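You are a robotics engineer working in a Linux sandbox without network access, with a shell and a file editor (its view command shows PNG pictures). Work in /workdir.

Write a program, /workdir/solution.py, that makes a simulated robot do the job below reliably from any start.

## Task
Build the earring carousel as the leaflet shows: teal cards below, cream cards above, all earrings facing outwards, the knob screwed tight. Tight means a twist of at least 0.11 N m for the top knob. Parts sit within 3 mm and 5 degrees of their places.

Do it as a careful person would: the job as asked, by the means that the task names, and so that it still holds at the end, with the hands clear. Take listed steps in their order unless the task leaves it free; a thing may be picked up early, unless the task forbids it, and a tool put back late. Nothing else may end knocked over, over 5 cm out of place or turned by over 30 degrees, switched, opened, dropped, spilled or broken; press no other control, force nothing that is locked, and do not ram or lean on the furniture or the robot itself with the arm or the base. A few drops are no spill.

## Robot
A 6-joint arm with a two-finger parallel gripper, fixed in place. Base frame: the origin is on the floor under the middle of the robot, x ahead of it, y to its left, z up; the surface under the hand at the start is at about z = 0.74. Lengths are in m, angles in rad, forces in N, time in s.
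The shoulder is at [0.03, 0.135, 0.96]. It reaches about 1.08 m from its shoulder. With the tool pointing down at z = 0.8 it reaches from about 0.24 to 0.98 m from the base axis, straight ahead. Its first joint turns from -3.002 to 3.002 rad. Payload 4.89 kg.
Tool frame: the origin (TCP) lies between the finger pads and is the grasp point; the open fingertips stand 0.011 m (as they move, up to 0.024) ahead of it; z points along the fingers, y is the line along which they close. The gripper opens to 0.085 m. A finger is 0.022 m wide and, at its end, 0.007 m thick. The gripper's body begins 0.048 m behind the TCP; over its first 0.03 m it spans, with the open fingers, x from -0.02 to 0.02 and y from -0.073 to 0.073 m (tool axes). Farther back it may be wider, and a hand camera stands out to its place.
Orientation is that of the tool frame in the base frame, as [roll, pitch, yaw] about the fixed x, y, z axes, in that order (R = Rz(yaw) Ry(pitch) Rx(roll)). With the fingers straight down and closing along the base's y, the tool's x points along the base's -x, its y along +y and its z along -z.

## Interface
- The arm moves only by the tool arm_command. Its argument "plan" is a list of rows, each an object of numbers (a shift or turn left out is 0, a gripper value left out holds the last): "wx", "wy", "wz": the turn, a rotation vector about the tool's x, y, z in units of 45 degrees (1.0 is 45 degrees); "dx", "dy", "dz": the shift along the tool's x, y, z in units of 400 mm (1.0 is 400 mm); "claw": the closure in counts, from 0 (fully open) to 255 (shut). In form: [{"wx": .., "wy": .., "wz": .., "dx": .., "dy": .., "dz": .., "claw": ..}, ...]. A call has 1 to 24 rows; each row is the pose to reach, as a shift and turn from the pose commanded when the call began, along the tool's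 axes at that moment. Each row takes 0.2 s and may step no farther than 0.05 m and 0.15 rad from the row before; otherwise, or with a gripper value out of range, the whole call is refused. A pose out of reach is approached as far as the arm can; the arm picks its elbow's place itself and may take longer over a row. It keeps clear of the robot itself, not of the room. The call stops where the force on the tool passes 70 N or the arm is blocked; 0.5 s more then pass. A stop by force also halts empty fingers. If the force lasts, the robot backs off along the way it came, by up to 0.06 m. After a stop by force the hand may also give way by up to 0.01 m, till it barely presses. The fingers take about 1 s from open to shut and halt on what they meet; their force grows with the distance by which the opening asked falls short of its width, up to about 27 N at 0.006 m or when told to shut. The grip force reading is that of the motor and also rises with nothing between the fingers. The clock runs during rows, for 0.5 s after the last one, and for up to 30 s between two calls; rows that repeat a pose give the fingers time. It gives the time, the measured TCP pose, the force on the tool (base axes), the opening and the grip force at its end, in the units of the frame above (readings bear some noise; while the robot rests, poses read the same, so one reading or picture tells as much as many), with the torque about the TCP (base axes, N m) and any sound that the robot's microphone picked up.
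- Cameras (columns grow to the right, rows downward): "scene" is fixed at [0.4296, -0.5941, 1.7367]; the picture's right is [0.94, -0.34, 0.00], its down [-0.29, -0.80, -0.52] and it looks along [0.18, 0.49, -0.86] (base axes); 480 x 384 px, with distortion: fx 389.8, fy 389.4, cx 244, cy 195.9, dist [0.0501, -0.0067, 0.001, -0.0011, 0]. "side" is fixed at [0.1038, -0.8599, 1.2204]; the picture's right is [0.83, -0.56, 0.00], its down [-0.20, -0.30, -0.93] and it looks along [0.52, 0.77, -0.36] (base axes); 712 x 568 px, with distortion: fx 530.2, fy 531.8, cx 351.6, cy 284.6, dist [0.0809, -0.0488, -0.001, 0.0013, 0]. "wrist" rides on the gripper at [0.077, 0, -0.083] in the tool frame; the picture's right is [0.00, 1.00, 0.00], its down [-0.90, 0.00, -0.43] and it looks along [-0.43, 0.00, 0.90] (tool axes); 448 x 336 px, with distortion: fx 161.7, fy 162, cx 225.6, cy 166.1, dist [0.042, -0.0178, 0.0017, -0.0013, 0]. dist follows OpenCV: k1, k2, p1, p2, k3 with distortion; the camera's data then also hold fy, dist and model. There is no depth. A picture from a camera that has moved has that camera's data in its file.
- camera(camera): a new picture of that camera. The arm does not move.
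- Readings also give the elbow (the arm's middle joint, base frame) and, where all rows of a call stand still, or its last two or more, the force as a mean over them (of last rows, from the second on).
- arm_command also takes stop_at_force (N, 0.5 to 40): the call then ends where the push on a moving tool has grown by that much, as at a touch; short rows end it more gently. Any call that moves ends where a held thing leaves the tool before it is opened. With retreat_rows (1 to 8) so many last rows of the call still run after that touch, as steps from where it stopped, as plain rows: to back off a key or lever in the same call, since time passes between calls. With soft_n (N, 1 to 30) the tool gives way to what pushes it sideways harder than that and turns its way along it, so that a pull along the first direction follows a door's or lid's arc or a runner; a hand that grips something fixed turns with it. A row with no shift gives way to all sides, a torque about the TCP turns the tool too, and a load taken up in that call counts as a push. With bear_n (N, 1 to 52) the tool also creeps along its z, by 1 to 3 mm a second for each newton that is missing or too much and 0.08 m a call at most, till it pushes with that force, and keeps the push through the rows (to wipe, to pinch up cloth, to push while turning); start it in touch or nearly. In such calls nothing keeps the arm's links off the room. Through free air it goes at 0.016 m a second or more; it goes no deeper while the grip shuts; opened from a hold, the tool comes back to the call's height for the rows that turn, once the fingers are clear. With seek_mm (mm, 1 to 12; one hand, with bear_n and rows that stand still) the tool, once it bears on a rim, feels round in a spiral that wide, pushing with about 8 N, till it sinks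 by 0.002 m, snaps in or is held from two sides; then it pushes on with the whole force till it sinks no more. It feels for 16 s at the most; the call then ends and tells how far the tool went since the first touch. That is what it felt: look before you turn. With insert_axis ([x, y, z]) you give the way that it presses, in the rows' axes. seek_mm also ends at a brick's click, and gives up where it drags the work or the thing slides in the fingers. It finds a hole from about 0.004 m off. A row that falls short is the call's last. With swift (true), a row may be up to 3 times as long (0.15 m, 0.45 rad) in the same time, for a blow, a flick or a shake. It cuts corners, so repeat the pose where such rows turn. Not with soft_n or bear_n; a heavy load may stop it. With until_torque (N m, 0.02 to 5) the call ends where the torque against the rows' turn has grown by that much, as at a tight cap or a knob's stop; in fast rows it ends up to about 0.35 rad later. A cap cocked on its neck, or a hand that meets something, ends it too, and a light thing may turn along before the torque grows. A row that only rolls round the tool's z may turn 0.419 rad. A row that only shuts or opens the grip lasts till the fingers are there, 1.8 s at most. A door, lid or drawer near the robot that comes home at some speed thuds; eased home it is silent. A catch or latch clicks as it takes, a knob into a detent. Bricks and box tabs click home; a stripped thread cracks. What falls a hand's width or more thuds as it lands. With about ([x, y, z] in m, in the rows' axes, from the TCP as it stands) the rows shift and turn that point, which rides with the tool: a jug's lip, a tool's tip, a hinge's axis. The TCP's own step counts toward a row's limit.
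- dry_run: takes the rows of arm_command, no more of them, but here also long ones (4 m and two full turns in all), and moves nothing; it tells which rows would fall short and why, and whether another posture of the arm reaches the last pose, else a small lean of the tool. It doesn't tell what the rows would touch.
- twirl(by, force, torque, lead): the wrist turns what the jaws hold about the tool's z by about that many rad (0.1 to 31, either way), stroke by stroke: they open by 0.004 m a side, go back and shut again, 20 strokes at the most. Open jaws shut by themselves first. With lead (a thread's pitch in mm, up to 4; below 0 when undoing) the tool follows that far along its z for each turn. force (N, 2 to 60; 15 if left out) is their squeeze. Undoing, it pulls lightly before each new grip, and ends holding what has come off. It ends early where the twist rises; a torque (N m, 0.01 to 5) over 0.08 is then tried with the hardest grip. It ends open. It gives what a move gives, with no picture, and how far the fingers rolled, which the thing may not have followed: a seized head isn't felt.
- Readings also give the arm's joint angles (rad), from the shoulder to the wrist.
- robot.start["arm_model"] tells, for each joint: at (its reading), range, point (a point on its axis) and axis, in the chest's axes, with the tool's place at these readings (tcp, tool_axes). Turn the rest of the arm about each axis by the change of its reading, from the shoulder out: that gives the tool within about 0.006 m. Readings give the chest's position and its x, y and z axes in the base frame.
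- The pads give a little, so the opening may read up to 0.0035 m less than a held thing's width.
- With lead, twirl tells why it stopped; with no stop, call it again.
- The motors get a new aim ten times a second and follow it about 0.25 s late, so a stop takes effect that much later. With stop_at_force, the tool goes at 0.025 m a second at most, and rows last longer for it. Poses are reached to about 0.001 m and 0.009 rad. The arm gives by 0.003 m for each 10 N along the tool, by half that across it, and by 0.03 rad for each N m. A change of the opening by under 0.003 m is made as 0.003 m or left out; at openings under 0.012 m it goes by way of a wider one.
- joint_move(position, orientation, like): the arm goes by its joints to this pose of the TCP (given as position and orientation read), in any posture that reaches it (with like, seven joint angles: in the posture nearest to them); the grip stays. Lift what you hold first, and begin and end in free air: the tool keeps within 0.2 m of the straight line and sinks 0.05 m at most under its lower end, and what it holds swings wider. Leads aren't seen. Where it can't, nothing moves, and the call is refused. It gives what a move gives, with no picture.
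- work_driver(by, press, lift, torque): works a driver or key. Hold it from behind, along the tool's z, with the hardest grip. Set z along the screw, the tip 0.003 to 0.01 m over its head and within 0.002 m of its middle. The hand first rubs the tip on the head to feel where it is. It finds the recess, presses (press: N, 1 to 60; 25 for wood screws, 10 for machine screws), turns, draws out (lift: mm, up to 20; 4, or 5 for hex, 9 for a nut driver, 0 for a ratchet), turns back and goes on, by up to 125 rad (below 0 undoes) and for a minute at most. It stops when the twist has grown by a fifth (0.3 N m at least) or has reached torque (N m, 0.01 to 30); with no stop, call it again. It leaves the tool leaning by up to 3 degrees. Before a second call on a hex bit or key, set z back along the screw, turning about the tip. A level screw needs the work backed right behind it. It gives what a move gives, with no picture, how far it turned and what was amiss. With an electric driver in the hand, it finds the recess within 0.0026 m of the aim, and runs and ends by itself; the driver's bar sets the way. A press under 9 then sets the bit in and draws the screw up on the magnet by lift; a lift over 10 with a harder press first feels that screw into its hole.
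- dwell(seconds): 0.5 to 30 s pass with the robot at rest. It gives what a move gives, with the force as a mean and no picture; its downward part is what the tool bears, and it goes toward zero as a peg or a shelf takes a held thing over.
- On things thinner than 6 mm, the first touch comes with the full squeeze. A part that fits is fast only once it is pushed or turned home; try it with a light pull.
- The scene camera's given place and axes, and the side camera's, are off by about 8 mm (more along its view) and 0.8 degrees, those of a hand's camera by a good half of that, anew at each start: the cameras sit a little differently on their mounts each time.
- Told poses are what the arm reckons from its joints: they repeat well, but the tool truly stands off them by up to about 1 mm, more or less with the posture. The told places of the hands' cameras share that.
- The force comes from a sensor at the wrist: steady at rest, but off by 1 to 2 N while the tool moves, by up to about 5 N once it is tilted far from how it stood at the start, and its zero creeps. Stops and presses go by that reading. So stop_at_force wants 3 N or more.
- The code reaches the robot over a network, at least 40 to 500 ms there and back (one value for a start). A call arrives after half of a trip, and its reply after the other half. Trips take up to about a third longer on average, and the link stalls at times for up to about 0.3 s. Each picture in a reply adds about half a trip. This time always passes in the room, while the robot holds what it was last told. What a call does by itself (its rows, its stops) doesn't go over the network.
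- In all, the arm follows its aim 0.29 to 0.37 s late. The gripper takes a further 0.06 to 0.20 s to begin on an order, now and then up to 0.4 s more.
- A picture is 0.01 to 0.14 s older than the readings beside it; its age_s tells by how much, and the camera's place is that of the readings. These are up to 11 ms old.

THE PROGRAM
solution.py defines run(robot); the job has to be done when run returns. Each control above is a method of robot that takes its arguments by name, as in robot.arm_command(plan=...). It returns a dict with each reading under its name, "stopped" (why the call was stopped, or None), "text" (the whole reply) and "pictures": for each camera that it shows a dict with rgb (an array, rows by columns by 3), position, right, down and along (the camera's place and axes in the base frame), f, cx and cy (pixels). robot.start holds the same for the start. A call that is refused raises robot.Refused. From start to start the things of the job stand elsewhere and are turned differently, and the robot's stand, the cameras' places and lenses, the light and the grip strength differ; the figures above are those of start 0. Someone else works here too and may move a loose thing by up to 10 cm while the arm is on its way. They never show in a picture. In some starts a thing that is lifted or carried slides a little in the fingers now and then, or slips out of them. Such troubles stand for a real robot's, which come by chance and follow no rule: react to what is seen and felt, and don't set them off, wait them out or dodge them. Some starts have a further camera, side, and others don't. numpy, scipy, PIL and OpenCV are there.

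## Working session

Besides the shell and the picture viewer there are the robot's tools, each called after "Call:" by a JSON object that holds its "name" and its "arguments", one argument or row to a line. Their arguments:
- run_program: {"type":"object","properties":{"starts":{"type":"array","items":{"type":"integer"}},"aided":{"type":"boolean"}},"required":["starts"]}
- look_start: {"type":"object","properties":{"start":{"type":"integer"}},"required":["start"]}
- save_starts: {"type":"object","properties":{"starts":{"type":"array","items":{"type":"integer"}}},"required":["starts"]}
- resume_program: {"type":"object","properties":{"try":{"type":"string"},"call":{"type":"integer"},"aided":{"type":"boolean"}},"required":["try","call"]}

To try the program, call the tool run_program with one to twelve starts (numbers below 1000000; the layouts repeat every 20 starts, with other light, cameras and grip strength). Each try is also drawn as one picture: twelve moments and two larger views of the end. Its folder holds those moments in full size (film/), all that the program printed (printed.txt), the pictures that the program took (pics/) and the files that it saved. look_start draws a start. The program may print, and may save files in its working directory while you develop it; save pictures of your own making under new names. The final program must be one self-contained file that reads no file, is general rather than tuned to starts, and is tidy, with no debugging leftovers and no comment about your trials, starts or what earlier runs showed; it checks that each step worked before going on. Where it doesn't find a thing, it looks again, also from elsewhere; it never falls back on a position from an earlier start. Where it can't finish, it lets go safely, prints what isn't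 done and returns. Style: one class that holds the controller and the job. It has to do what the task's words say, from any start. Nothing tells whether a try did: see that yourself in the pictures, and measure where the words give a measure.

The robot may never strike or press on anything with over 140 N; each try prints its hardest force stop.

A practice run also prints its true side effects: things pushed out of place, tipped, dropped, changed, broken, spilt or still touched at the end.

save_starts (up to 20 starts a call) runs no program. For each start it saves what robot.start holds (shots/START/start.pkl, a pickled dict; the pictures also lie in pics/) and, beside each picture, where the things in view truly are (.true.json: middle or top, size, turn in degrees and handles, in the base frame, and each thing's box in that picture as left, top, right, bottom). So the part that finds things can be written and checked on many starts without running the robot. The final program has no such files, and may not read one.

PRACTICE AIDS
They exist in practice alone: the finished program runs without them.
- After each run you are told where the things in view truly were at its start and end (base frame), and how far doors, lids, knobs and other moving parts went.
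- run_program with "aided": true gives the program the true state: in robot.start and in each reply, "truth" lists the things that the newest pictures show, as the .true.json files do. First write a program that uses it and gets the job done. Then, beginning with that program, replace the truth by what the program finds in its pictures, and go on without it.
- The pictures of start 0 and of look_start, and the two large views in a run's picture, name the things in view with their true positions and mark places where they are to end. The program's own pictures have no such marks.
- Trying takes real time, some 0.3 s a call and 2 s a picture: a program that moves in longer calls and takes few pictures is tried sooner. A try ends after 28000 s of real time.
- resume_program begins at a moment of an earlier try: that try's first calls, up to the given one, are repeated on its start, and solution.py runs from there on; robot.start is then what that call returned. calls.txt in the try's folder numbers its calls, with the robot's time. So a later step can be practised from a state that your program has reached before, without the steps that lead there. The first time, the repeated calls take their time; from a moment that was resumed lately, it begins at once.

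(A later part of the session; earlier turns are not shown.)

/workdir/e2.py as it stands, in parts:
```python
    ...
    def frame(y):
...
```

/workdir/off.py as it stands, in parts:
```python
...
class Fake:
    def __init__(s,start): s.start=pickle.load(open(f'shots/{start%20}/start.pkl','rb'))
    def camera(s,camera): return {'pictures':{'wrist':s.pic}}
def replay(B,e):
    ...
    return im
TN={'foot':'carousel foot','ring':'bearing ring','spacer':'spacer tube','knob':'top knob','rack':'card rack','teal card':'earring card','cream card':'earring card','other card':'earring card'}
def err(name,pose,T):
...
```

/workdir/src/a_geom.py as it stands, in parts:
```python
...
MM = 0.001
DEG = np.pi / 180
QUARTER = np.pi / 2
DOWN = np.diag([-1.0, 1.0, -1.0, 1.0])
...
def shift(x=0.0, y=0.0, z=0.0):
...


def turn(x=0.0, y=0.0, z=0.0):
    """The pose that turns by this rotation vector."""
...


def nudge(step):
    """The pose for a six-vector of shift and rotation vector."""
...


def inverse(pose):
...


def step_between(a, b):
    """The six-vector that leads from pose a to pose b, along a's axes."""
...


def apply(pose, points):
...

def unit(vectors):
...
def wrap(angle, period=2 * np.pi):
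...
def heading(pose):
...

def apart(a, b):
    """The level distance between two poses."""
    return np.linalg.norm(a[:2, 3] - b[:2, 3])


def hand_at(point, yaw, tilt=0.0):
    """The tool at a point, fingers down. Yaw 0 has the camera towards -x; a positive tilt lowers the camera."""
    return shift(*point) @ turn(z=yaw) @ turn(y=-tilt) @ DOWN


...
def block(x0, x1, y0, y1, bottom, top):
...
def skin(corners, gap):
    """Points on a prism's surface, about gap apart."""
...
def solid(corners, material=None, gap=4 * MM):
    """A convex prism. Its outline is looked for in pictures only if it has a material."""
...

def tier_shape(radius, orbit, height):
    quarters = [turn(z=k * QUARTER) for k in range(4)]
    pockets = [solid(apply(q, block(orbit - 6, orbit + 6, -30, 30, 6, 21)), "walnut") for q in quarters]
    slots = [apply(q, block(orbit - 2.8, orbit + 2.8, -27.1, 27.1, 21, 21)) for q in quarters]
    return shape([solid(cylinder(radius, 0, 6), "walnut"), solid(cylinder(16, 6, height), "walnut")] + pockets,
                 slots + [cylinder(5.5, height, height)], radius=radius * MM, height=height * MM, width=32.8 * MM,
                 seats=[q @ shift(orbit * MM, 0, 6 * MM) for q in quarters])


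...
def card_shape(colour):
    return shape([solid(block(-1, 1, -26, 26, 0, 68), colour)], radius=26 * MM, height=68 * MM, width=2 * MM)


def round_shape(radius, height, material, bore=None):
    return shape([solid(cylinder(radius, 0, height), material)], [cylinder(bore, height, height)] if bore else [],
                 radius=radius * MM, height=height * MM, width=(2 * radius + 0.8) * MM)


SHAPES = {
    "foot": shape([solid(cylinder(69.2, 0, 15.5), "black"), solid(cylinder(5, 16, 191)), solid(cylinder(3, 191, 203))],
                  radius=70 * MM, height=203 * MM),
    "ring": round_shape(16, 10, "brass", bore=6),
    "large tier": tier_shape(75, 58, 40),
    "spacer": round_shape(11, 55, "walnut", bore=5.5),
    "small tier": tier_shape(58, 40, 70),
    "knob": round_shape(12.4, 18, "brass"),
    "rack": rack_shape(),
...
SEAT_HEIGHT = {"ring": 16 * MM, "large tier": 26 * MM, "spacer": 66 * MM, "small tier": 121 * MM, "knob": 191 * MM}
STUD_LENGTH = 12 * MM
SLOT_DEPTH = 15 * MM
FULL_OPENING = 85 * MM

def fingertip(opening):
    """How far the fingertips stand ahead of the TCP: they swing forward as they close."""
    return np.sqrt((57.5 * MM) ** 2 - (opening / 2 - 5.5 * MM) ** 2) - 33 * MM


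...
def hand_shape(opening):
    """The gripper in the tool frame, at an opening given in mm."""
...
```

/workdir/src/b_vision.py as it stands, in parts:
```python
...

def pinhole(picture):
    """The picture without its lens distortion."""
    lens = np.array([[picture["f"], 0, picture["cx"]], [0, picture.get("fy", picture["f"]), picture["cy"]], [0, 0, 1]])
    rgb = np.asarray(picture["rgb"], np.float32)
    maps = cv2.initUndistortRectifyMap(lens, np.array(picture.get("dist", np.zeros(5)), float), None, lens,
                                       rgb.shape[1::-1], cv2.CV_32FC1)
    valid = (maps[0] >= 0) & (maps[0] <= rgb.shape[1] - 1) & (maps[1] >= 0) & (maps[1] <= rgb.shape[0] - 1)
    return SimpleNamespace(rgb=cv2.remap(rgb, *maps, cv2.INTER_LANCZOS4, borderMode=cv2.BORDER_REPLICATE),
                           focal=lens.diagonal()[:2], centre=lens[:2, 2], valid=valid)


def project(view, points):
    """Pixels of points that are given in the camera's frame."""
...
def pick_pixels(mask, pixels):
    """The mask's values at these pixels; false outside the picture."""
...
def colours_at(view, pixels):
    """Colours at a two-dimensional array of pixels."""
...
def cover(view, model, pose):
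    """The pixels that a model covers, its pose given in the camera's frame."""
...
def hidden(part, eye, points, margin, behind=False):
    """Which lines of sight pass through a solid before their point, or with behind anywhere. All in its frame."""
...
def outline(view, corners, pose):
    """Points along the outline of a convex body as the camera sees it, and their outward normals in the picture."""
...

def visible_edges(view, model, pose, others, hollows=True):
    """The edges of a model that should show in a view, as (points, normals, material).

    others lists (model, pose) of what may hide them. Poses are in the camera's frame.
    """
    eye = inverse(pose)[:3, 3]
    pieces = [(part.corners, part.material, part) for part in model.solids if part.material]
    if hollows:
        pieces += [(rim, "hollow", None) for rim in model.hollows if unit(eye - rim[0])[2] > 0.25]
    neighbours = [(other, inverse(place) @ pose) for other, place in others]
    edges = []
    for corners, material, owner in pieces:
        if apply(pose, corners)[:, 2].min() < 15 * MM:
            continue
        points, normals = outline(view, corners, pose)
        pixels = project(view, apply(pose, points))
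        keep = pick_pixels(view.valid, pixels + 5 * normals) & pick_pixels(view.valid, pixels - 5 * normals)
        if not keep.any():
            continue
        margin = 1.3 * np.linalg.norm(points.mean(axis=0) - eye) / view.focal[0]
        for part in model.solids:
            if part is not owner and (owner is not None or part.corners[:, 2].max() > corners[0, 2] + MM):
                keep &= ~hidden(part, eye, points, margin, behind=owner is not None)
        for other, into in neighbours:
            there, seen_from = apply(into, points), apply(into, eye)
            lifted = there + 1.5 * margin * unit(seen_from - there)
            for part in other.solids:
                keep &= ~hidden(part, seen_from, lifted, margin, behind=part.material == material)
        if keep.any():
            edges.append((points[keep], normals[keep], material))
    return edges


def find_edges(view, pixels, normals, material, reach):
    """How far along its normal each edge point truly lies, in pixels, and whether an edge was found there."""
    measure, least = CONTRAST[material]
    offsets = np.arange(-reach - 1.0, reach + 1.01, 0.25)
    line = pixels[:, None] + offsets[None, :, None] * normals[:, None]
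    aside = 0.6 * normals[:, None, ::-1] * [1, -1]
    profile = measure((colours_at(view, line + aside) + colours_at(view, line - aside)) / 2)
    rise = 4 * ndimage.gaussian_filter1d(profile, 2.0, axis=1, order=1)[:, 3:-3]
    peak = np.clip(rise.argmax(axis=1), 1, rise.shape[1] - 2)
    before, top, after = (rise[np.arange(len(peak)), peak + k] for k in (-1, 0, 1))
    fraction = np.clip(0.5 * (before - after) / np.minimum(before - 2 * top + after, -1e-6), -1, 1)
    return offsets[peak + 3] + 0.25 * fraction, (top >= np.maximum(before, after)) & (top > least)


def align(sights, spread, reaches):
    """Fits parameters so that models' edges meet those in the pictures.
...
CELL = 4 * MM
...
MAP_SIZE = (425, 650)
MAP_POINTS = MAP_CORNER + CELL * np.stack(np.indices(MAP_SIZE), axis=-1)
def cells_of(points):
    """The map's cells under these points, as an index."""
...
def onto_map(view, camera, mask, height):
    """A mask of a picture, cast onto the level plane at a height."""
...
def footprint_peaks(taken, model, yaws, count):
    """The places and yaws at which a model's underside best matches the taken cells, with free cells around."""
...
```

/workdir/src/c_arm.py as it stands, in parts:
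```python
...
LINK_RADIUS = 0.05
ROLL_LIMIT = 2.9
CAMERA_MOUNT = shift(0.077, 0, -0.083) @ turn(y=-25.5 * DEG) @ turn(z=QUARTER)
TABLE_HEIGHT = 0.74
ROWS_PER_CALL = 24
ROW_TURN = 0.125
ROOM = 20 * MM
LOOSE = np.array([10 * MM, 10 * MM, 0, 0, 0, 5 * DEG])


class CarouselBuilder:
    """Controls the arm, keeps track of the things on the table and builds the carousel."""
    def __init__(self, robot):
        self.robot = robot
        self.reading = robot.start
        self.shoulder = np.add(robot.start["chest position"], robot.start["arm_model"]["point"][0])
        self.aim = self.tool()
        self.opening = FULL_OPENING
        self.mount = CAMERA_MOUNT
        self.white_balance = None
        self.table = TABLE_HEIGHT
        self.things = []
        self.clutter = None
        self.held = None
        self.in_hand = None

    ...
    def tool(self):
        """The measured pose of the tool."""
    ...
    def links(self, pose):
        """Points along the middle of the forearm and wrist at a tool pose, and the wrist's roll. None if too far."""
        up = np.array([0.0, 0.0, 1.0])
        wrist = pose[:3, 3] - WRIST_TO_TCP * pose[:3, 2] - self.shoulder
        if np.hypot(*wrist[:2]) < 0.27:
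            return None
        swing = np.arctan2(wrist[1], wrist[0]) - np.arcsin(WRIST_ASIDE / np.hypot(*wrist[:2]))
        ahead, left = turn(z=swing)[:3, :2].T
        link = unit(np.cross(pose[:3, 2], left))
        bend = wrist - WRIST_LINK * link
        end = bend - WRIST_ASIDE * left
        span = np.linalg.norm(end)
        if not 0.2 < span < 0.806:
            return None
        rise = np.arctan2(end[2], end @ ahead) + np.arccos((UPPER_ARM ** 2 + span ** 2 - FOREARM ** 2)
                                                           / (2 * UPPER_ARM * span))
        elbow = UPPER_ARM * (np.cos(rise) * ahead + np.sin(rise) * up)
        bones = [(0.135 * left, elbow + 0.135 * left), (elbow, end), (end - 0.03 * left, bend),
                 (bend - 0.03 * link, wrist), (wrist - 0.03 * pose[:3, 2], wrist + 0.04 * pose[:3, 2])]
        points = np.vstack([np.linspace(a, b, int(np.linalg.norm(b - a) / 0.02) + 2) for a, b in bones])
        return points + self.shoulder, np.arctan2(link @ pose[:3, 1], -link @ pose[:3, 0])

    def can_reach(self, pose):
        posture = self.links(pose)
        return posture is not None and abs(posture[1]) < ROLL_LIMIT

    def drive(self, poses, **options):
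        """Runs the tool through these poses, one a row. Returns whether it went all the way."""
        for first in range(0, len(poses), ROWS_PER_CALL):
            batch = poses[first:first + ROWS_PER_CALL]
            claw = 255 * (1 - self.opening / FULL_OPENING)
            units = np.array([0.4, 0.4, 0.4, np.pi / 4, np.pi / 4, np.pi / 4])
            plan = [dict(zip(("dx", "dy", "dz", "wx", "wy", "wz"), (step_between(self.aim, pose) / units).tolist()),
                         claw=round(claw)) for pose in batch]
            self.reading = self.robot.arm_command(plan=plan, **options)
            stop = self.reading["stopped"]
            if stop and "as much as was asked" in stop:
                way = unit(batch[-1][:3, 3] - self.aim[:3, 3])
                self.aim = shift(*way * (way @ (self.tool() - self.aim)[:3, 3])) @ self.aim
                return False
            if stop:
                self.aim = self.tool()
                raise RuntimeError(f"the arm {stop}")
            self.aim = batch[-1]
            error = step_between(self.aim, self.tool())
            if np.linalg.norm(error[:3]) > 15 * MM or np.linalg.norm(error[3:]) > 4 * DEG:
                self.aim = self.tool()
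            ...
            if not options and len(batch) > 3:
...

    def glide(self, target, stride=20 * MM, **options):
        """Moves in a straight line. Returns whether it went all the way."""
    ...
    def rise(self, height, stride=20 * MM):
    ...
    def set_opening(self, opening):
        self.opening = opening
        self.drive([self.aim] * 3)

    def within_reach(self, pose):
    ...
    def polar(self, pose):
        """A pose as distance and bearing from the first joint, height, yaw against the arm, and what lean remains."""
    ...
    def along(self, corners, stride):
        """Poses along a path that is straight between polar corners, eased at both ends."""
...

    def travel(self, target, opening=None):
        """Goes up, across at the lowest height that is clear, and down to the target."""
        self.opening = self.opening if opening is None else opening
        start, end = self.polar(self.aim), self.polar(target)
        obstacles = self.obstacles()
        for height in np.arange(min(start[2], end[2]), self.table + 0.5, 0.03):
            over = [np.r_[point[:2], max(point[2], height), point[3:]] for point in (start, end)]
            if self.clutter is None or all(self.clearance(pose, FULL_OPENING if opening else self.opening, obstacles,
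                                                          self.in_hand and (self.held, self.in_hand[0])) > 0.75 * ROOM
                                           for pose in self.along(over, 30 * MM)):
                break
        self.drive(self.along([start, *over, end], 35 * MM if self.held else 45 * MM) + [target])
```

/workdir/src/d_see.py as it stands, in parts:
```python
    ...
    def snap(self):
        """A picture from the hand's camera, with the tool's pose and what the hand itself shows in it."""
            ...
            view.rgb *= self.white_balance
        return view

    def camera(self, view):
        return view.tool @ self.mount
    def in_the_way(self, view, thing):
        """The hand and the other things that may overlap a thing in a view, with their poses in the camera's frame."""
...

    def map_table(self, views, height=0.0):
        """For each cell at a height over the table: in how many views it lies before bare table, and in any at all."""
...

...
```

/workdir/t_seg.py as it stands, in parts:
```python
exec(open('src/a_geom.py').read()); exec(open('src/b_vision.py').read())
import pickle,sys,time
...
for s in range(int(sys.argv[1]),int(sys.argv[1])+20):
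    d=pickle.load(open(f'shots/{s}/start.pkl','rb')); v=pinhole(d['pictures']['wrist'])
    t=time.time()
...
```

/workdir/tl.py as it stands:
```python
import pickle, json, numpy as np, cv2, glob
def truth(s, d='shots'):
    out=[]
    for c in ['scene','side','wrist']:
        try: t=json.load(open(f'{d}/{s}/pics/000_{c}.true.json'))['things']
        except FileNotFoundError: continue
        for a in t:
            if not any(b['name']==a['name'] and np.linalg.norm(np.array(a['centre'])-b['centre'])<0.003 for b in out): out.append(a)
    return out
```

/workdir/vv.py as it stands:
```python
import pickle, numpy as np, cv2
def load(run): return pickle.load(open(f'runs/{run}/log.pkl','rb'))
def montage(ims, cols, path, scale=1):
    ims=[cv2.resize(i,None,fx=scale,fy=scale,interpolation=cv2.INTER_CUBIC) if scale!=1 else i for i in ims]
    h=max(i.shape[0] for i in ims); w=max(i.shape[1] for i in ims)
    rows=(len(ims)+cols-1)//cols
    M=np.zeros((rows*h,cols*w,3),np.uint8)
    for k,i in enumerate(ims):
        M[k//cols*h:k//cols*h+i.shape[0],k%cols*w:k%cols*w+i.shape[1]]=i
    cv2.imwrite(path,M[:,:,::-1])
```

View /workdir/v/a.png

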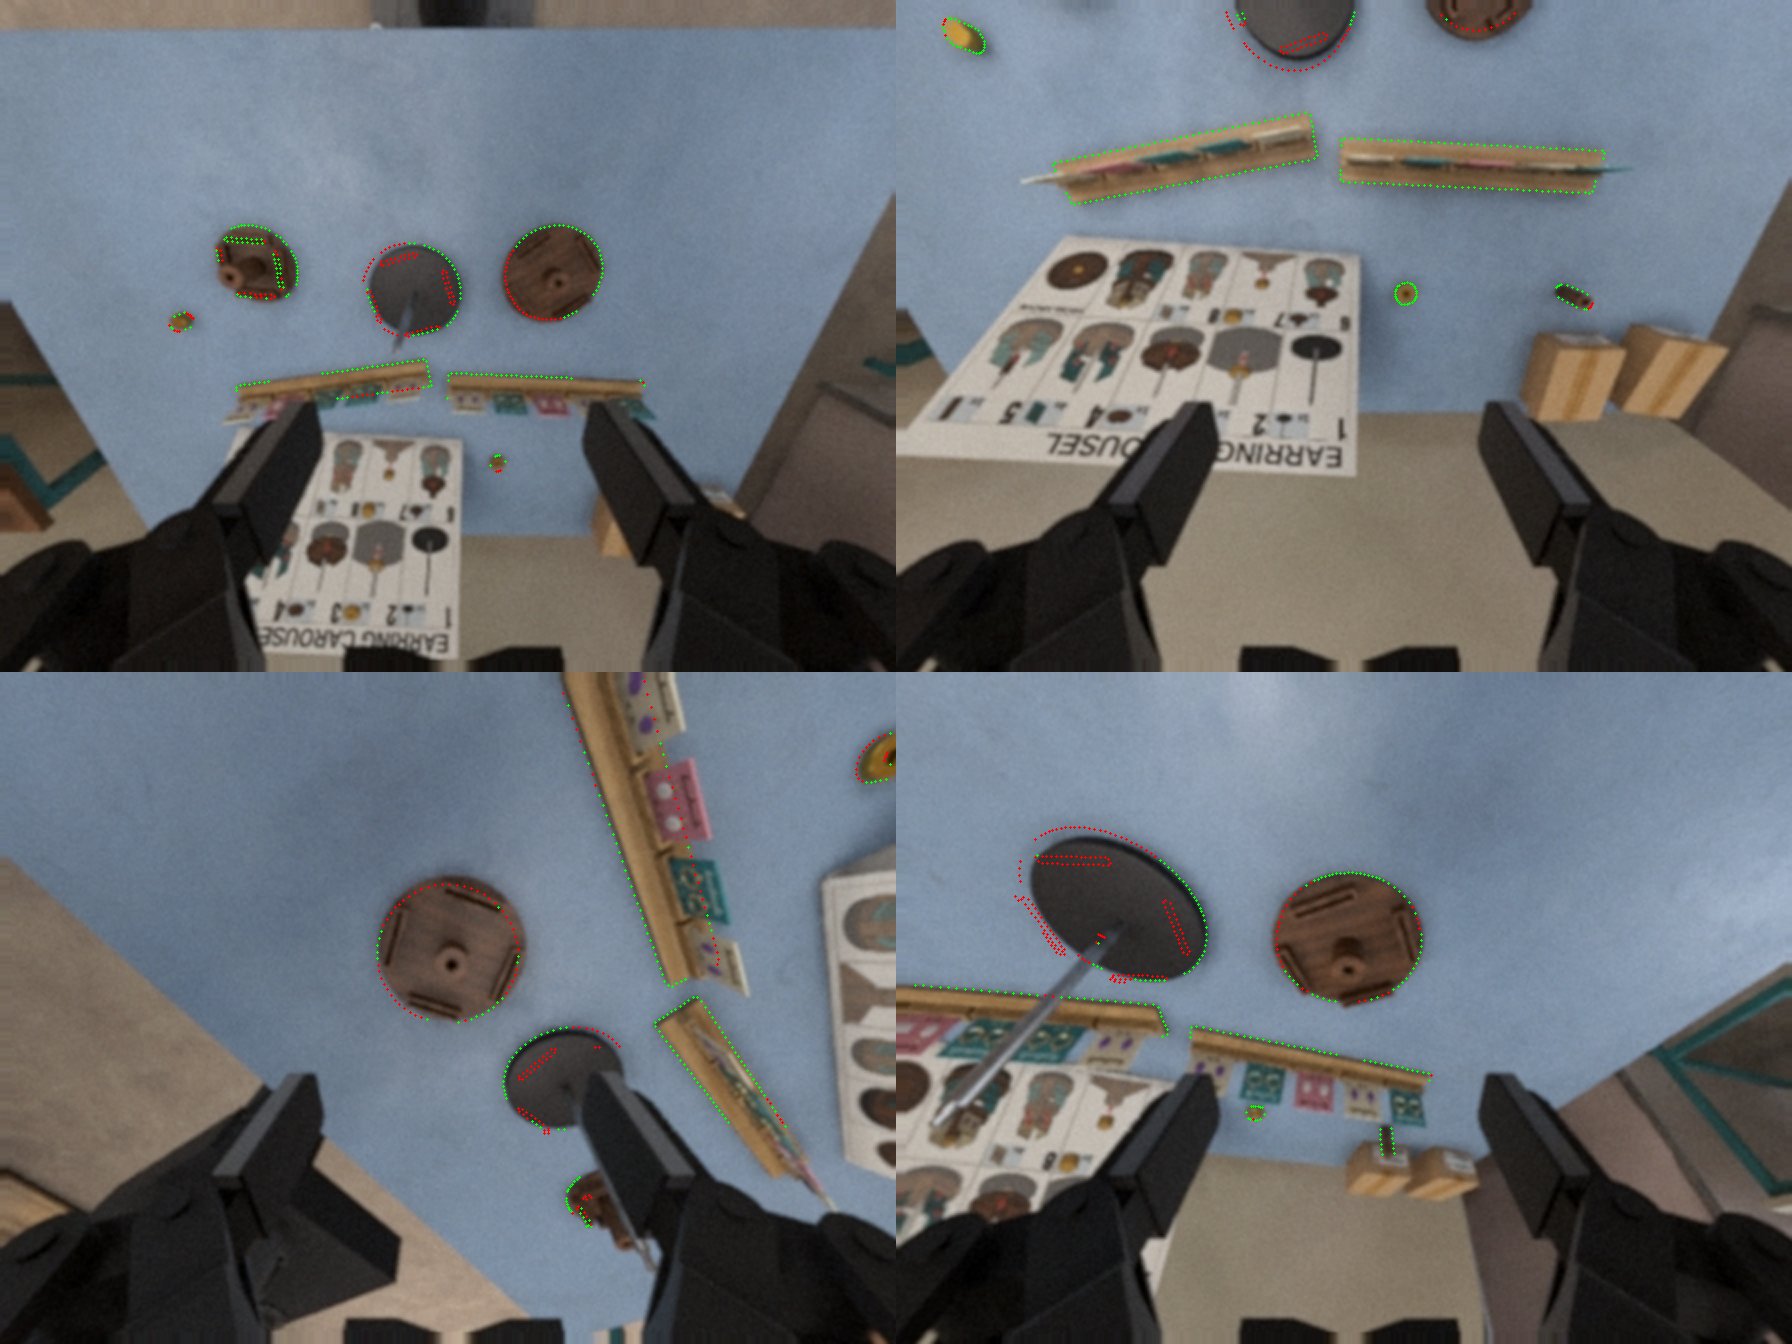

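```bash
cd /workdir && cat > t2.py <<'EOF'
exec(open('off.py').read())
import collections
RN={v:k for k,v in TN.items()}
S=collections.defaultdict(list)
for s in list(range(20))+list(range(100,120)):
    d=pickle.load(open(f'shots/{s}/start.pkl','rb')); F=Fake(s); F.start=d; B=CarouselBuilder(F); F.pic=d['pictures']['wrist']; v=B.snap()
    if B.white_balance is None: print('nowb',s); continue
    for t in truth(s):
        n=RN.get(t['name'],t['name']); m=SHAPES[n]
        pose=shift(*t['centre'])@shift(z=-m.height/2)@turn(z=t['yaw']*DEG-QUARTER)
        c=inverse(B.camera(v))@pose
        base=SimpleNamespace(solids=m.solids[:1]) if 'card' not in n else SimpleNamespace(solids=[solid(block(-1,1,-24,24,20,66))])
        k=cover(v,base,c)&v.usable&~v.table
        if k.sum()<(25 if 'card' not in n else 150): continue
        k2=ndimage.binary_erosion(k)
        if k2.sum()<5: continue
        S[n].append(np.median(v.rgb[k2],axis=0))
im=np.full((700,1400,3),255,np.uint8)
for n,c in S.items():
    c=np.array(c); l=np.log(c+10); f=np.c_[l[:,0]-l[:,1],l[:,1]-l[:,2],l.mean(1)]
    print(n,len(c),np.percentile(f,[0,5,50,95,100],axis=0).T.round(2).tolist())
    for a,b in zip(c,f):
        cv2.putText(im,n[0] if n!='other card' else 'c',(int(350+b[0]*380),int(550-b[1]*400)),0,0.5,tuple(a.tolist()),2)
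        cv2.putText(im,n[0] if n!='other card' else 'c',(int(1050+b[0]*380),int(650-(b[2]-3.5)*300)),0,0.5,tuple(a.tolist()),2)
cv2.line(im,(350,0),(350,700),(0,0,0));cv2.line(im,(0,550),(700,550),(0,0,0))
montage([im],1,'v/a.png')
EOF
python3 t2.py
```

```text
foot 40 [[0.01, 0.02, 0.04, 0.06, 0.06], [-0.02, -0.01, 0.01, 0.03, 0.03], [3.92, 3.99, 4.14, 4.37, 4.42]]
spacer 26 [[0.17, 0.19, 0.24, 0.28, 0.31], [-0.04, 0.03, 0.13, 0.19, 0.2], [3.73, 3.94, 4.04, 4.21, 4.23]]
large tier 40 [[0.2, 0.22, 0.26, 0.3, 0.34], [0.09, 0.11, 0.18, 0.23, 0.28], [4.08, 4.13, 4.29, 4.44, 4.46]]
other card 170 [[-0.41, -0.35, 0.07, 0.35, 0.39], [-0.08, -0.06, 0.07, 0.13, 0.17], [4.21, 4.33, 4.64, 4.92, 5.01]]
small tier 39 [[0.21, 0.22, 0.28, 0.32, 0.34], [0.1, 0.15, 0.21, 0.26, 0.28], [3.79, 3.92, 4.03, 4.18, 4.24]]
rack 24 [[0.16, 0.16, 0.19, 0.23, 0.24], [0.2, 0.23, 0.27, 0.31, 0.32], [4.42, 4.5, 4.6, 4.68, 4.7]]
ring 28 [[0.03, 0.07, 0.18, 0.25, 0.27], [0.39, 0.43, 0.53, 0.63, 0.67], [4.34, 4.41, 4.57, 5.1, 5.14]]
knob 25 [[-0.02, -0.0, 0.17, 0.28, 0.34], [0.19, 0.21, 0.58, 0.78, 0.82], [4.22, 4.35, 4.52, 5.07, 5.31]]
```

View /workdir/v/a.png

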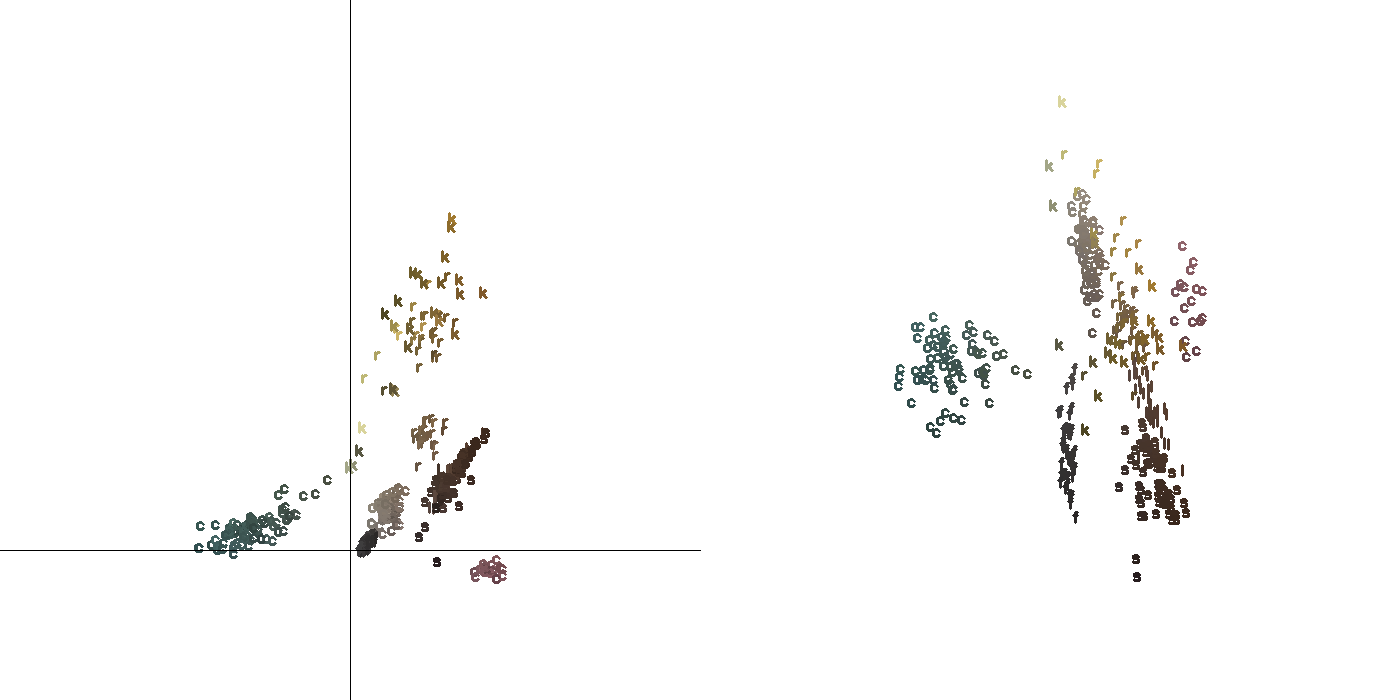

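```bash
cd /workdir && python3 - <<'EOF'
s=open('src/b_vision.py').read()
s=s.replace('''

def pinhole(picture):''','''# Each material's log(red / green), log(green / blue) and log brightness, and how much these vary.
TONES = {
    "black": ((0.04, 0.01, 4.15), (0.05, 0.05, 0.35)),
    "walnut": ((0.27, 0.18, 4.1), (0.07, 0.12, 0.35)),
    "oak": ((0.19, 0.27, 4.65), (0.06, 0.1, 0.3)),
    "brass": ((0.15, 0.55, 4.7), (0.14, 0.25, 0.5)),
    "teal": ((-0.28, 0.06, 4.55), (0.14, 0.1, 0.35)),
    "cream": ((0.09, 0.1, 4.8), (0.06, 0.08, 0.35)),
}


def likeness(colours, material):
    """How much these colours look like a material, from 0 to 1."""
    if len(colours) == 0:
        return 0.0
    red, green, blue = np.log(np.maximum(np.median(colours, axis=0), 0) + 10)
    mean, spread = TONES[material]
    distance = np.sum((np.subtract([red - green, green - blue, (red + green + blue) / 3], mean) / spread) ** 2)
    return 1 / (1 + (distance / 7) ** 2)


def pinhole(picture):''',1)
s=s.replace('''

def visible_edges(''','''

def unhidden(points, eye, pose, others, margin, material=None):
    """Which points of a model no other model hides, nor backs with the same material. Points and eye in its frame."""
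    keep = np.ones(len(points), bool)
    for other, place in others:
        into = inverse(place) @ pose
        there, seen_from = apply(into, points), apply(into, eye)
        lifted = there + 1.5 * margin * unit(seen_from - there)
        for part in other.solids:
            keep &= ~hidden(part, seen_from, lifted, margin, behind=material is not None and part.material == material)
    return keep


def visible_edges(''',1)
s=s.replace('''    neighbours = [(other, inverse(place) @ pose) for other, place in others]
''','')
s=s.replace('''        for other, into in neighbours:
            there, seen_from = apply(into, points), apply(into, eye)
            lifted = there + 1.5 * margin * unit(seen_from - there)
            for part in other.solids:
                keep &= ~hidden(part, seen_from, lifted, margin, behind=part.material == material)
''','''        keep[keep] = unhidden(points[keep], eye, pose, others, margin, material)
''')
s=s.replace('''

def find_edges(''','''

def visible_surface(view, model, pose, others):
    """The pixels of points on a model's first solid that show in a view, away from the solid's outline."""
    base = model.solids[0]
    points = base.centre + 0.8 * (base.skin[::1 + len(base.skin) // 200] - base.centre)
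    points = points[(apply(pose, points)[:, 2] > 15 * MM) & pick_pixels(view.valid, project(view, apply(pose, points)))]
    points = points[unhidden(points, inverse(pose)[:3, 3], pose, others, 2 * MM)]
    return project(view, apply(pose, points))


def find_edges(''',1)
open('src/b_vision.py','w').write(s)

s=open('src/c_arm.py').read()
i=s.index('    def travel(')
s=s[:i]+'''    def travel(self, target, opening=None):
        """Goes up, across at the lowest height that is clear, and down to the target."""
        widest = max(self.opening, opening or 0)
        start, end = self.polar(self.aim), self.polar(target)
        obstacles = self.obstacles(self.held)
        for height in np.arange(min(start[2], end[2]), self.table + 0.5, 0.03):
            over = [np.r_[point[:2], max(point[2], height), point[3:]] for point in (start, end)]
            if all(self.gaps(pose, widest, obstacles, loaded=True).min() > 0.75 * ROOM
                   for pose in self.along(over, 30 * MM)):
                break
        path = self.along([start, *over, end], 35 * MM if self.held else 45 * MM) + [target]
        clear = np.argmax([pose[2, 3] > over[0][2] - 10 * MM for pose in path])
        openings = [self.opening] * clear + [opening or self.opening] * (len(path) - clear)
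        self.drive(path, openings)

    # -------------------------------------------------------------------------------------------- keeping clear

    def obstacles(self, but=None):
        points = [apply(thing.pose, thing.model.skin) for thing in self.things if thing is not but]
        return cKDTree(np.vstack(points + [np.zeros((1, 3))]))

    def gaps(self, pose, opening, obstacles, loaded=False):
        """The room left by fingers, hand, arm and load to the things, by the hand to the table, and to clutter."""
        posture = self.links(pose)
        if posture is None:
            return np.full(6, -1.0)
        hand, arm = hand_shape(round(opening / MM)), posture.points
        fingers, body = apply(pose, hand.fingers), apply(pose, hand.body)
        load = apply(pose @ self.in_hand, self.held.model.skin[::3]) if loaded and self.held else body[:1]

        def to_things(points, radius=0.0):
            return obstacles.query(points, distance_upper_bound=ROOM + radius)[0].min() - radius

        def to_clutter(points, radius=0.0):
            cells = cells_of(points)
            return np.maximum(self.clutter_gap[cells], points[:, 2] - self.clutter_top[cells]).min() - radius

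        # Fingertips may come close to what a part stands on, so they count as a little higher than they are.
        return np.minimum(ROOM, [to_things(fingers + [0, 0, 6 * MM]), to_things(body), to_things(arm, LINK_RADIUS),
                                 to_things(load), min(body[:, 2].min(), load[:, 2].min()) - self.table,
                                 min(to_clutter(np.vstack([fingers, body, load])), to_clutter(arm, LINK_RADIUS))])

    def effort(self, pose, opening, obstacles, leeway=0.0):
        """How awkward a pose is; infinite if it can't be taken. Clutter is mapped too large: leeway allows for it."""
        if not self.can_reach(pose):
            return np.inf
        gaps, posture = self.gaps(pose, opening, obstacles), self.links(pose)
        if min(gaps[:-1].min(), gaps[-1] + leeway) < 4 * MM:
            return np.inf
        return (2 * np.sum((1 - gaps / ROOM) ** 2) + 0.3 * max(abs(posture.roll) - 2, 0)
                + 10 * max(0.33 - posture.span, 0, posture.span - 0.77))

    def detour(self, pose):
        """A small cost for the way from where the hand is."""
        change = np.abs(self.polar(pose) - self.polar(self.aim))
        return 0.06 * change[3] + 0.3 * change[:3].sum()
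'''
s=s.replace('''        return points + self.shoulder, np.arctan2(link @ pose[:3, 1], -link @ pose[:3, 0])
''','''        return SimpleNamespace(points=points + self.shoulder, span=span,
                               roll=np.arctan2(link @ pose[:3, 1], -link @ pose[:3, 0]))
''')
s=s.replace('''"""Points along the middle of the forearm and wrist at a tool pose, and the wrist's roll. None if too far."""''','''"""The arm at a tool pose: points along its links, its stretch and its wrist's roll. None if out of reach."""''')
s=s.replace('''        return posture is not None and abs(posture[1]) < ROLL_LIMIT
''','''        return (posture is not None and abs(posture.roll) < ROLL_LIMIT
                and not any(np.all(np.abs(step_between(pose, other)) < [0.05] * 3 + [0.5] * 3) for other in self.missed))
''')
s=s.replace("if not 0.2 < span < 0.806:","if not 0.2 < span < 0.806 or abs(swing) > SWING_LIMIT:")
s=s.replace("ROLL_LIMIT = 2.9\n","SWING_LIMIT, ROLL_LIMIT = 1.8, 2.9\n")
s=s.replace('''        self.clutter = None
''','''        self.missed = []
        self.free_table = np.zeros(MAP_SIZE, bool)
        self.clutter_gap = np.zeros(MAP_SIZE)
        self.clutter_top = np.full(MAP_SIZE, TABLE_HEIGHT + TALLEST)
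''')
s=s.replace("TABLE_HEIGHT = 0.74\n","TABLE_HEIGHT = 0.74\nTALLEST = 0.34\n")
s=s.replace('''    def drive(self, poses, **options):
        """Runs the tool through these poses, one a row. Returns whether it went all the way."""
        for first in range(0, len(poses), ROWS_PER_CALL):
            batch = poses[first:first + ROWS_PER_CALL]
            claw = 255 * (1 - self.opening / FULL_OPENING)
            units = np.array([0.4, 0.4, 0.4, np.pi / 4, np.pi / 4, np.pi / 4])
            plan = [dict(zip(("dx", "dy", "dz", "wx", "wy", "wz"), (step_between(self.aim, pose) / units).tolist()),
                         claw=round(claw)) for pose in batch]
''','''    def drive(self, poses, openings=None, **options):
        """Runs the tool through these poses, one a row. Returns whether it went all the way."""
        for first in range(0, len(poses), ROWS_PER_CALL):
            batch = poses[first:first + ROWS_PER_CALL]
            plan = [dict(zip(("dx", "dy", "dz", "wx", "wy", "wz"), (step_between(self.aim, pose) / ROW_UNITS).tolist()))
                    for pose in batch]
            for row, self.opening in zip(plan, (openings or [])[first:]):
                row["claw"] = round(255 * (1 - self.opening / FULL_OPENING))
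''')
s=s.replace("ROW_TURN = 0.125\n","ROW_TURN = 0.125\nROW_UNITS = np.array([0.4, 0.4, 0.4, np.pi / 4, np.pi / 4, np.pi / 4])\n")
s=s.replace('''                self.aim = self.tool()
                raise RuntimeError("the arm did not''','''                self.aim = self.tool()
                self.missed.append(poses[-1])
                raise RuntimeError("the arm did not''')
s=s.replace('''        self.opening = opening
        self.drive([self.aim] * 3)
''','''        self.drive([self.aim] * 3, [opening] * 3)
''')
open('src/c_arm.py','w').write(s)

s=open('src/d_see.py').read()
i=s.index('    def map_table')
s=s[:i]+'''    def surface(self, view, thing):
        return visible_surface(view, thing.model, inverse(self.camera(view)) @ thing.pose, self.in_the_way(view, thing))

    def colours(self, thing, views):
        """The colours that the views show where a thing is thought to be."""
        pixels = [(view, self.surface(view, thing)) for view in views]
        return np.vstack([np.zeros((0, 3))] + [colours_at(view, p[None])[0] for view, p in pixels if len(p)])

    def showing(self, view, thing):
        """How many edge points of a thing a view shows."""
        pose = inverse(self.camera(view)) @ thing.pose
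        return sum(len(edge[0]) for edge in visible_edges(view, thing.model, pose, self.in_the_way(view, thing)))

    def riders(self, thing):
        """A thing and all that stands in or on it."""
        return [thing] + [rider for other in self.things if other.base is thing for rider in self.riders(other)]

    def displace(self, thing, motion):
        for rider in self.riders(thing):
            rider.pose = motion @ rider.pose

    def measure(self, thing, views, spread=LOOSE, least=0.55):
        """Corrects a thing's pose from views. Returns whether they show it about where it was thought to be."""
        group = [thing] + [rider for rider in self.riders(thing)[1:] if "card" not in rider.name]
        motion, confirmed, expected = self.fit(group, views, spread, (6, 3, 2, 2))
        if confirmed < least * expected + 6:
            return False
        self.displace(thing, motion)
        return True

    def look_at(self, things, distance=0.22, shun=()):
        """Takes a picture from a clear pose that shows these things well, turned away from the views to shun."""
        middle = np.mean([apply(thing.pose, thing.model.solids[0].centre) for thing in things], axis=0)
        obstacles = self.obstacles(self.held)
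        options = []
        for yaw, tilt, scale in product(np.arange(0, 360, 30) * DEG, np.array([-20, 0, 25]) * DEG, (1, 1.3, 1.7)):
            camera = hand_at([0, 0, 0], yaw, tilt) @ self.mount @ turn(x=10 * DEG)
            pose = hand_at(middle - scale * distance * camera[:3, 2] - camera[:3, 3], yaw, tilt)
            if any(unit(middle - self.camera(view)[:3, 3]) @ camera[:3, 2] > 0.9 for view in shun):
                continue
            if self.can_reach(pose) and self.gaps(pose, FULL_OPENING, obstacles, loaded=True).min() > 0.9 * ROOM:
                view = SimpleNamespace(**{**vars(self.last_view), "tool": pose, "hand": hand_shape(85)})
                fronts = [unit(self.camera(view)[:3, 3] - middle) @ thing.pose[:3, 0]
                          for thing in things if "card" in thing.name]
                worth = sum(np.log(self.showing(view, thing) + 1) for thing in things) / len(things)
                options.append((self.detour(pose) - worth - min(fronts, default=0), pose))
        if not options:
            raise RuntimeError(f"there is no clear view of the {things[0].name}")
        self.travel(min(options, key=lambda option: option[0])[1], None if self.held else FULL_OPENING)
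        return self.snap()

    # -------------------------------------------------------------------------------------------- finding the things

    def map_table(self, views, height=0.0):
        """For each cell at a height over the table: in how many views it lies before bare table, and in any at all."""
        bare, seen = np.zeros(MAP_SIZE), np.zeros(MAP_SIZE)
        for view in views:
            camera = self.camera(view)
            near = np.linalg.norm(MAP_POINTS - camera[:2, 3], axis=-1) < 1.3 * (camera[2, 3] - self.table - height)
            bare += near & onto_map(view, camera, view.table, self.table + height)
            seen += near & onto_map(view, camera, view.usable, self.table + height)
        return bare, seen

    def sweep(self, offset=0.0):
        """Pictures from high above, going on for as long as they show more table."""
        stations = [hand_at([r * np.cos(b), r * np.sin(b), self.table + TALLEST + 0.07], b)
                    for r, step in ((0.46, 30), (0.8, 20)) for b in (np.arange(-4, 4) + offset) * step * DEG]
        stations = [pose for pose in stations if self.can_reach(pose) and abs(heading(pose @ DOWN)) < 85 * DEG]
        views = []
        while stations:
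            pose = stations.pop(np.argmin([self.detour(station) for station in stations]))
            table = self.free_table | (self.map_table(views)[0] > 0)
            if len(views) < 2 or ndimage.uniform_filter(table * 1.0, 40)[cells_of(pose[:3, 3])] > 0.3:
                self.travel(pose, None if self.held else FULL_OPENING)
                views.append(self.snap())
        return views

    def spot(self, thing, views):
        """The likeliest place on the table for a thing in these views, as (score, pose)."""
        model, before = thing.model, thing.pose
        bare, seen = self.map_table(views, model.solids[0].centre[2])
        taken = np.where(seen > 0, 1 - bare / np.maximum(seen, 1), 1) ** 2
        yaws = np.arange(0, np.pi, 4 * DEG) if thing.name == "rack" else [0.0]
        rest = [other for other in self.things if other.base is None and other is not thing and other is not self.held]
        found = [(0.0, before)]
        for point, yaw in footprint_peaks(taken, model, yaws, 6):
            thing.pose = shift(*point, self.table) @ turn(z=yaw)
            if any(overlap(thing, other) for other in rest):
                continue
            near = sorted(views, key=lambda view: -len(self.surface(view, thing)) / apart(view.tool, thing.pose, 3))[:4]
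            thing.pose = self.fit([thing], near, LOOSE * [1, 1, 0, 0, 0, len(yaws) > 1], (4,))[0] @ thing.pose
            colour = likeness(self.colours(thing, near), model.solids[0].material)
            if colour < 0.2:
                continue
            if "tier" in thing.name:
                self.scan_yaw(thing, near[:2])
            motion, confirmed, expected = self.fit([thing], near, LOOSE, (3, 2, 2))
            found.append((colour * confirmed / (expected + 10), motion @ thing.pose))
        thing.pose = before
        return max(found, key=lambda entry: entry[0])

    def scan_yaw(self, tier, views):
        """Turns a tier's model to where its slots meet those in the views."""
        centre, trials = tier.pose, []
        for angle in np.arange(-45, 45, 6) * DEG:
            tier.pose = centre @ turn(z=angle)
            trials.append((sum(self.fit([tier], [view], LOOSE / 3, (2, 2))[1] for view in views), angle))
        tier.pose = centre @ turn(z=max(trials)[1])

    def discover(self, names, views, least):
        """Adds the named things to the known ones, the plainest first. Adds views until all are found."""
        wanted = [SimpleNamespace(name=name, model=SHAPES[name], pose=np.eye(4), base=None) for name in names]
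        offsets = [0.5, 0.25]
        while wanted:
            spots = [self.spot(thing, views) for thing in wanted]
            best = np.argmax([score for score, _ in spots])
            if spots[best][0] > least:
                wanted[best].pose = spots[best][1]
                self.things.append(wanted.pop(best))
            elif offsets:
                views += self.sweep(offsets.pop(0))
            else:
                raise RuntimeError(f"the {wanted[0].name} is nowhere to be seen")

    def calibrate(self, views):
        """Finds the camera's true place on the hand, and the table's height, from many views of the known things."""
        def stand(k, values):
            x, y, yaw = values[7 + 3 * k:10 + 3 * k]
            return shift(x, y, values[6]) @ self.things[k].pose @ turn(z=yaw)

        def placer(view, k):
            return lambda values: inverse(self.camera(view) @ nudge(values[:6])) @ stand(k, values)

        sights = [(view, thing.model, placer(view, k), self.in_the_way(view, thing))
                  for view in views for k, thing in enumerate(self.things) if apart(view.tool, thing.pose) < 0.45]
        spread = [5 * MM] * 3 + [0.6 * DEG] * 3 + [1 * MM] + [10 * MM, 10 * MM, 5 * DEG] * len(self.things)
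        values, tallies = align(sights, spread, (5, 3, 2, 2))
        for k, thing in enumerate(self.things):
            thing.pose = stand(k, values)
        self.mount = self.mount @ nudge(values[:6])
        self.table += values[6]
        return tallies[:, 0].sum() / tallies[:, 1].sum()

    def map_clutter(self, views):
        """Maps all else that stands on the table, as columns that reach as high as the views can't rule out."""
        bare, seen = self.map_table(views)
        regions = ndimage.label(bare > 0)[0]
        self.free_table = regions == 1 + np.bincount(regions.ravel())[1:].argmax()
        points = MAP_POINTS[self.free_table]
        rim = cv2.convexHull(np.stack(cells_of(np.vstack([points, 1.1 * points]))[::-1], axis=-1).astype(np.int32))
        known = np.zeros(MAP_SIZE, bool)
        for thing in self.things:
            known[cells_of(apply(thing.pose, thing.model.skin))] = True
        unknown = (cv2.fillConvexPoly(np.zeros(MAP_SIZE, np.uint8), rim, 1) > 0) & (seen > 0) & (bare == 0)
        standing = unknown = ndimage.binary_opening(unknown & (ndimage.distance_transform_edt(~known) > 5), iterations=2)
        top = np.zeros(MAP_SIZE)
        for height in np.arange(0.02, TALLEST, 0.02):
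            top[standing] = self.table + height
            standing = standing & (self.map_table(views, height)[0] == 0)
        self.clutter_top = ndimage.maximum_filter(top, 2 * int((ROOM + LINK_RADIUS / 2) / CELL) + 1)
        self.clutter_gap = CELL * (ndimage.distance_transform_edt(~unknown) - ndimage.distance_transform_edt(unknown))

    def read_rack(self, rack, views):
        """Adds the cards that stand in a rack, each with its colour and with the side that shows the earrings."""
        for seat in rack.model.seats:
            card = SimpleNamespace(name="other card", model=SHAPES["other card"], pose=rack.pose @ seat, base=rack)
            if card.pose[:2, 0] @ card.pose[:2, 3] > 0:
                card.pose = card.pose @ turn(z=np.pi)
            facing = sorted(views, key=lambda view: -card.pose[:3, 0] @ (self.camera(view) - card.pose)[:3, 3]
                            / apart(self.camera(view), card.pose, 3) ** 3)
            colours = self.colours(card, facing[:2])
            score, colour = max((likeness(colours, colour), colour) for colour in ("teal", "cream"))
            if score > 0.3:
                card.name, card.model = f"{colour} card", SHAPES[f"{colour} card"]
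            self.things.append(card)

    def survey(self):
        """Finds all the parts and whatever else is on the table, and calibrates the camera on the way."""
        self.things = []
        views = self.sweep()
        self.discover(["foot", "large tier", "small tier"], views, 0.15)
        self.calibrate(views)
        self.discover(["rack", "rack"], views, 0.5)
        self.map_clutter(views)
        close = []
        for _ in range(3):
            close.append(self.look_at([self.named("large tier")], 0.26, close))
        for tier in self.named("large tier"), self.named("small tier"):
            self.scan_yaw(tier, sorted(views + close, key=lambda view: -self.showing(view, tier))[:2])
        if self.calibrate(views + close) < 0.7:
            raise RuntimeError("the pictures do not agree with each other")
        self.discover(["ring", "spacer", "knob"], views, 0.3)
        for rack in [thing for thing in self.things if thing.name == "rack"]:
            self.read_rack(rack, views + close)
        self.map_clutter(views)

    def named(self, name):
        return next(thing for thing in self.things if thing.name == name)

    def find_again(self, thing):
        """Finds a loose thing that is not where it was: first nearby, then all over the table."""
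        views = []
        for attempt in range(4):
            if attempt < 2:
                views += [self.look_at([thing], 0.36, views)]
            else:
                views += self.sweep(attempt / 4)
            score, pose = self.spot(thing, views)
            if score > 0.45:
                self.displace(thing, pose @ inverse(thing.pose))
                return
        raise RuntimeError(f"the {thing.name} is nowhere to be seen")
'''
s=s.replace('''        return view

    def camera''','''        if self.held:
            self.held.pose = view.tool @ self.in_hand
        self.last_view = view
        return view

    def camera''')
open('src/d_see.py','w').write(s)
s=open('src/c_arm.py').read()
s=s.replace("        self.white_balance = None\n","        self.white_balance = None\n        self.last_view = None\n")
open('src/c_arm.py','w').write(s)
s=open('src/a_geom.py').read()
s=s.replace('''def apart(a, b):
    """The level distance between two poses."""
    return np.linalg.norm(a[:2, 3] - b[:2, 3])
''','''def apart(a, b, axes=2):
    """The level distance between two poses, or with three axes the whole distance."""
    return np.linalg.norm(a[:axes, 3] - b[:axes, 3])
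''')
s=s.replace('''

def fingertip(''','''

def overlap(a, b):
    """Whether the middle of either of two upright things lies over the other's base, or nearly."""
    def outside(inner, outer):
        planes = outer.model.solids[0].planes
        return (planes[np.abs(planes[:, 2]) < 0.5] @ inverse(outer.pose) @ inner.pose[:, 3]).max()

    return min(outside(a, b), outside(b, a)) < 10 * MM


def fingertip(''',1)
open('src/a_geom.py','w').write(s)
EOF
cat > src/e_job.py <<'EOF'

    # -------------------------------------------------------------------------------------------- handling

    def grips(self, thing):
        """Ways to hold a thing, as (tool pose in its frame, lean). Its axis runs through the ends of the pads."""
        card = "card" in thing.name
        hand = hand_shape(round((thing.model.width + SPARE) / MM))
        points, own = np.vstack([hand.fingers, hand.body]), cKDTree(thing.model.skin)
        for yaw, tilt in product(np.array([-90, 90] if card else range(0, 360, 15)) * DEG, TILTS):
            height = thing.model.hold + 12 * MM * np.cos(tilt) + 11 * MM * abs(np.sin(tilt))
            grip = hand_at([0, 0, height], yaw, tilt) @ shift(z=12 * MM - fingertip(thing.model.width))
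            if own.query(apply(grip, points), distance_upper_bound=ROOM)[0].min() > 4 * MM:
                yield grip, tilt

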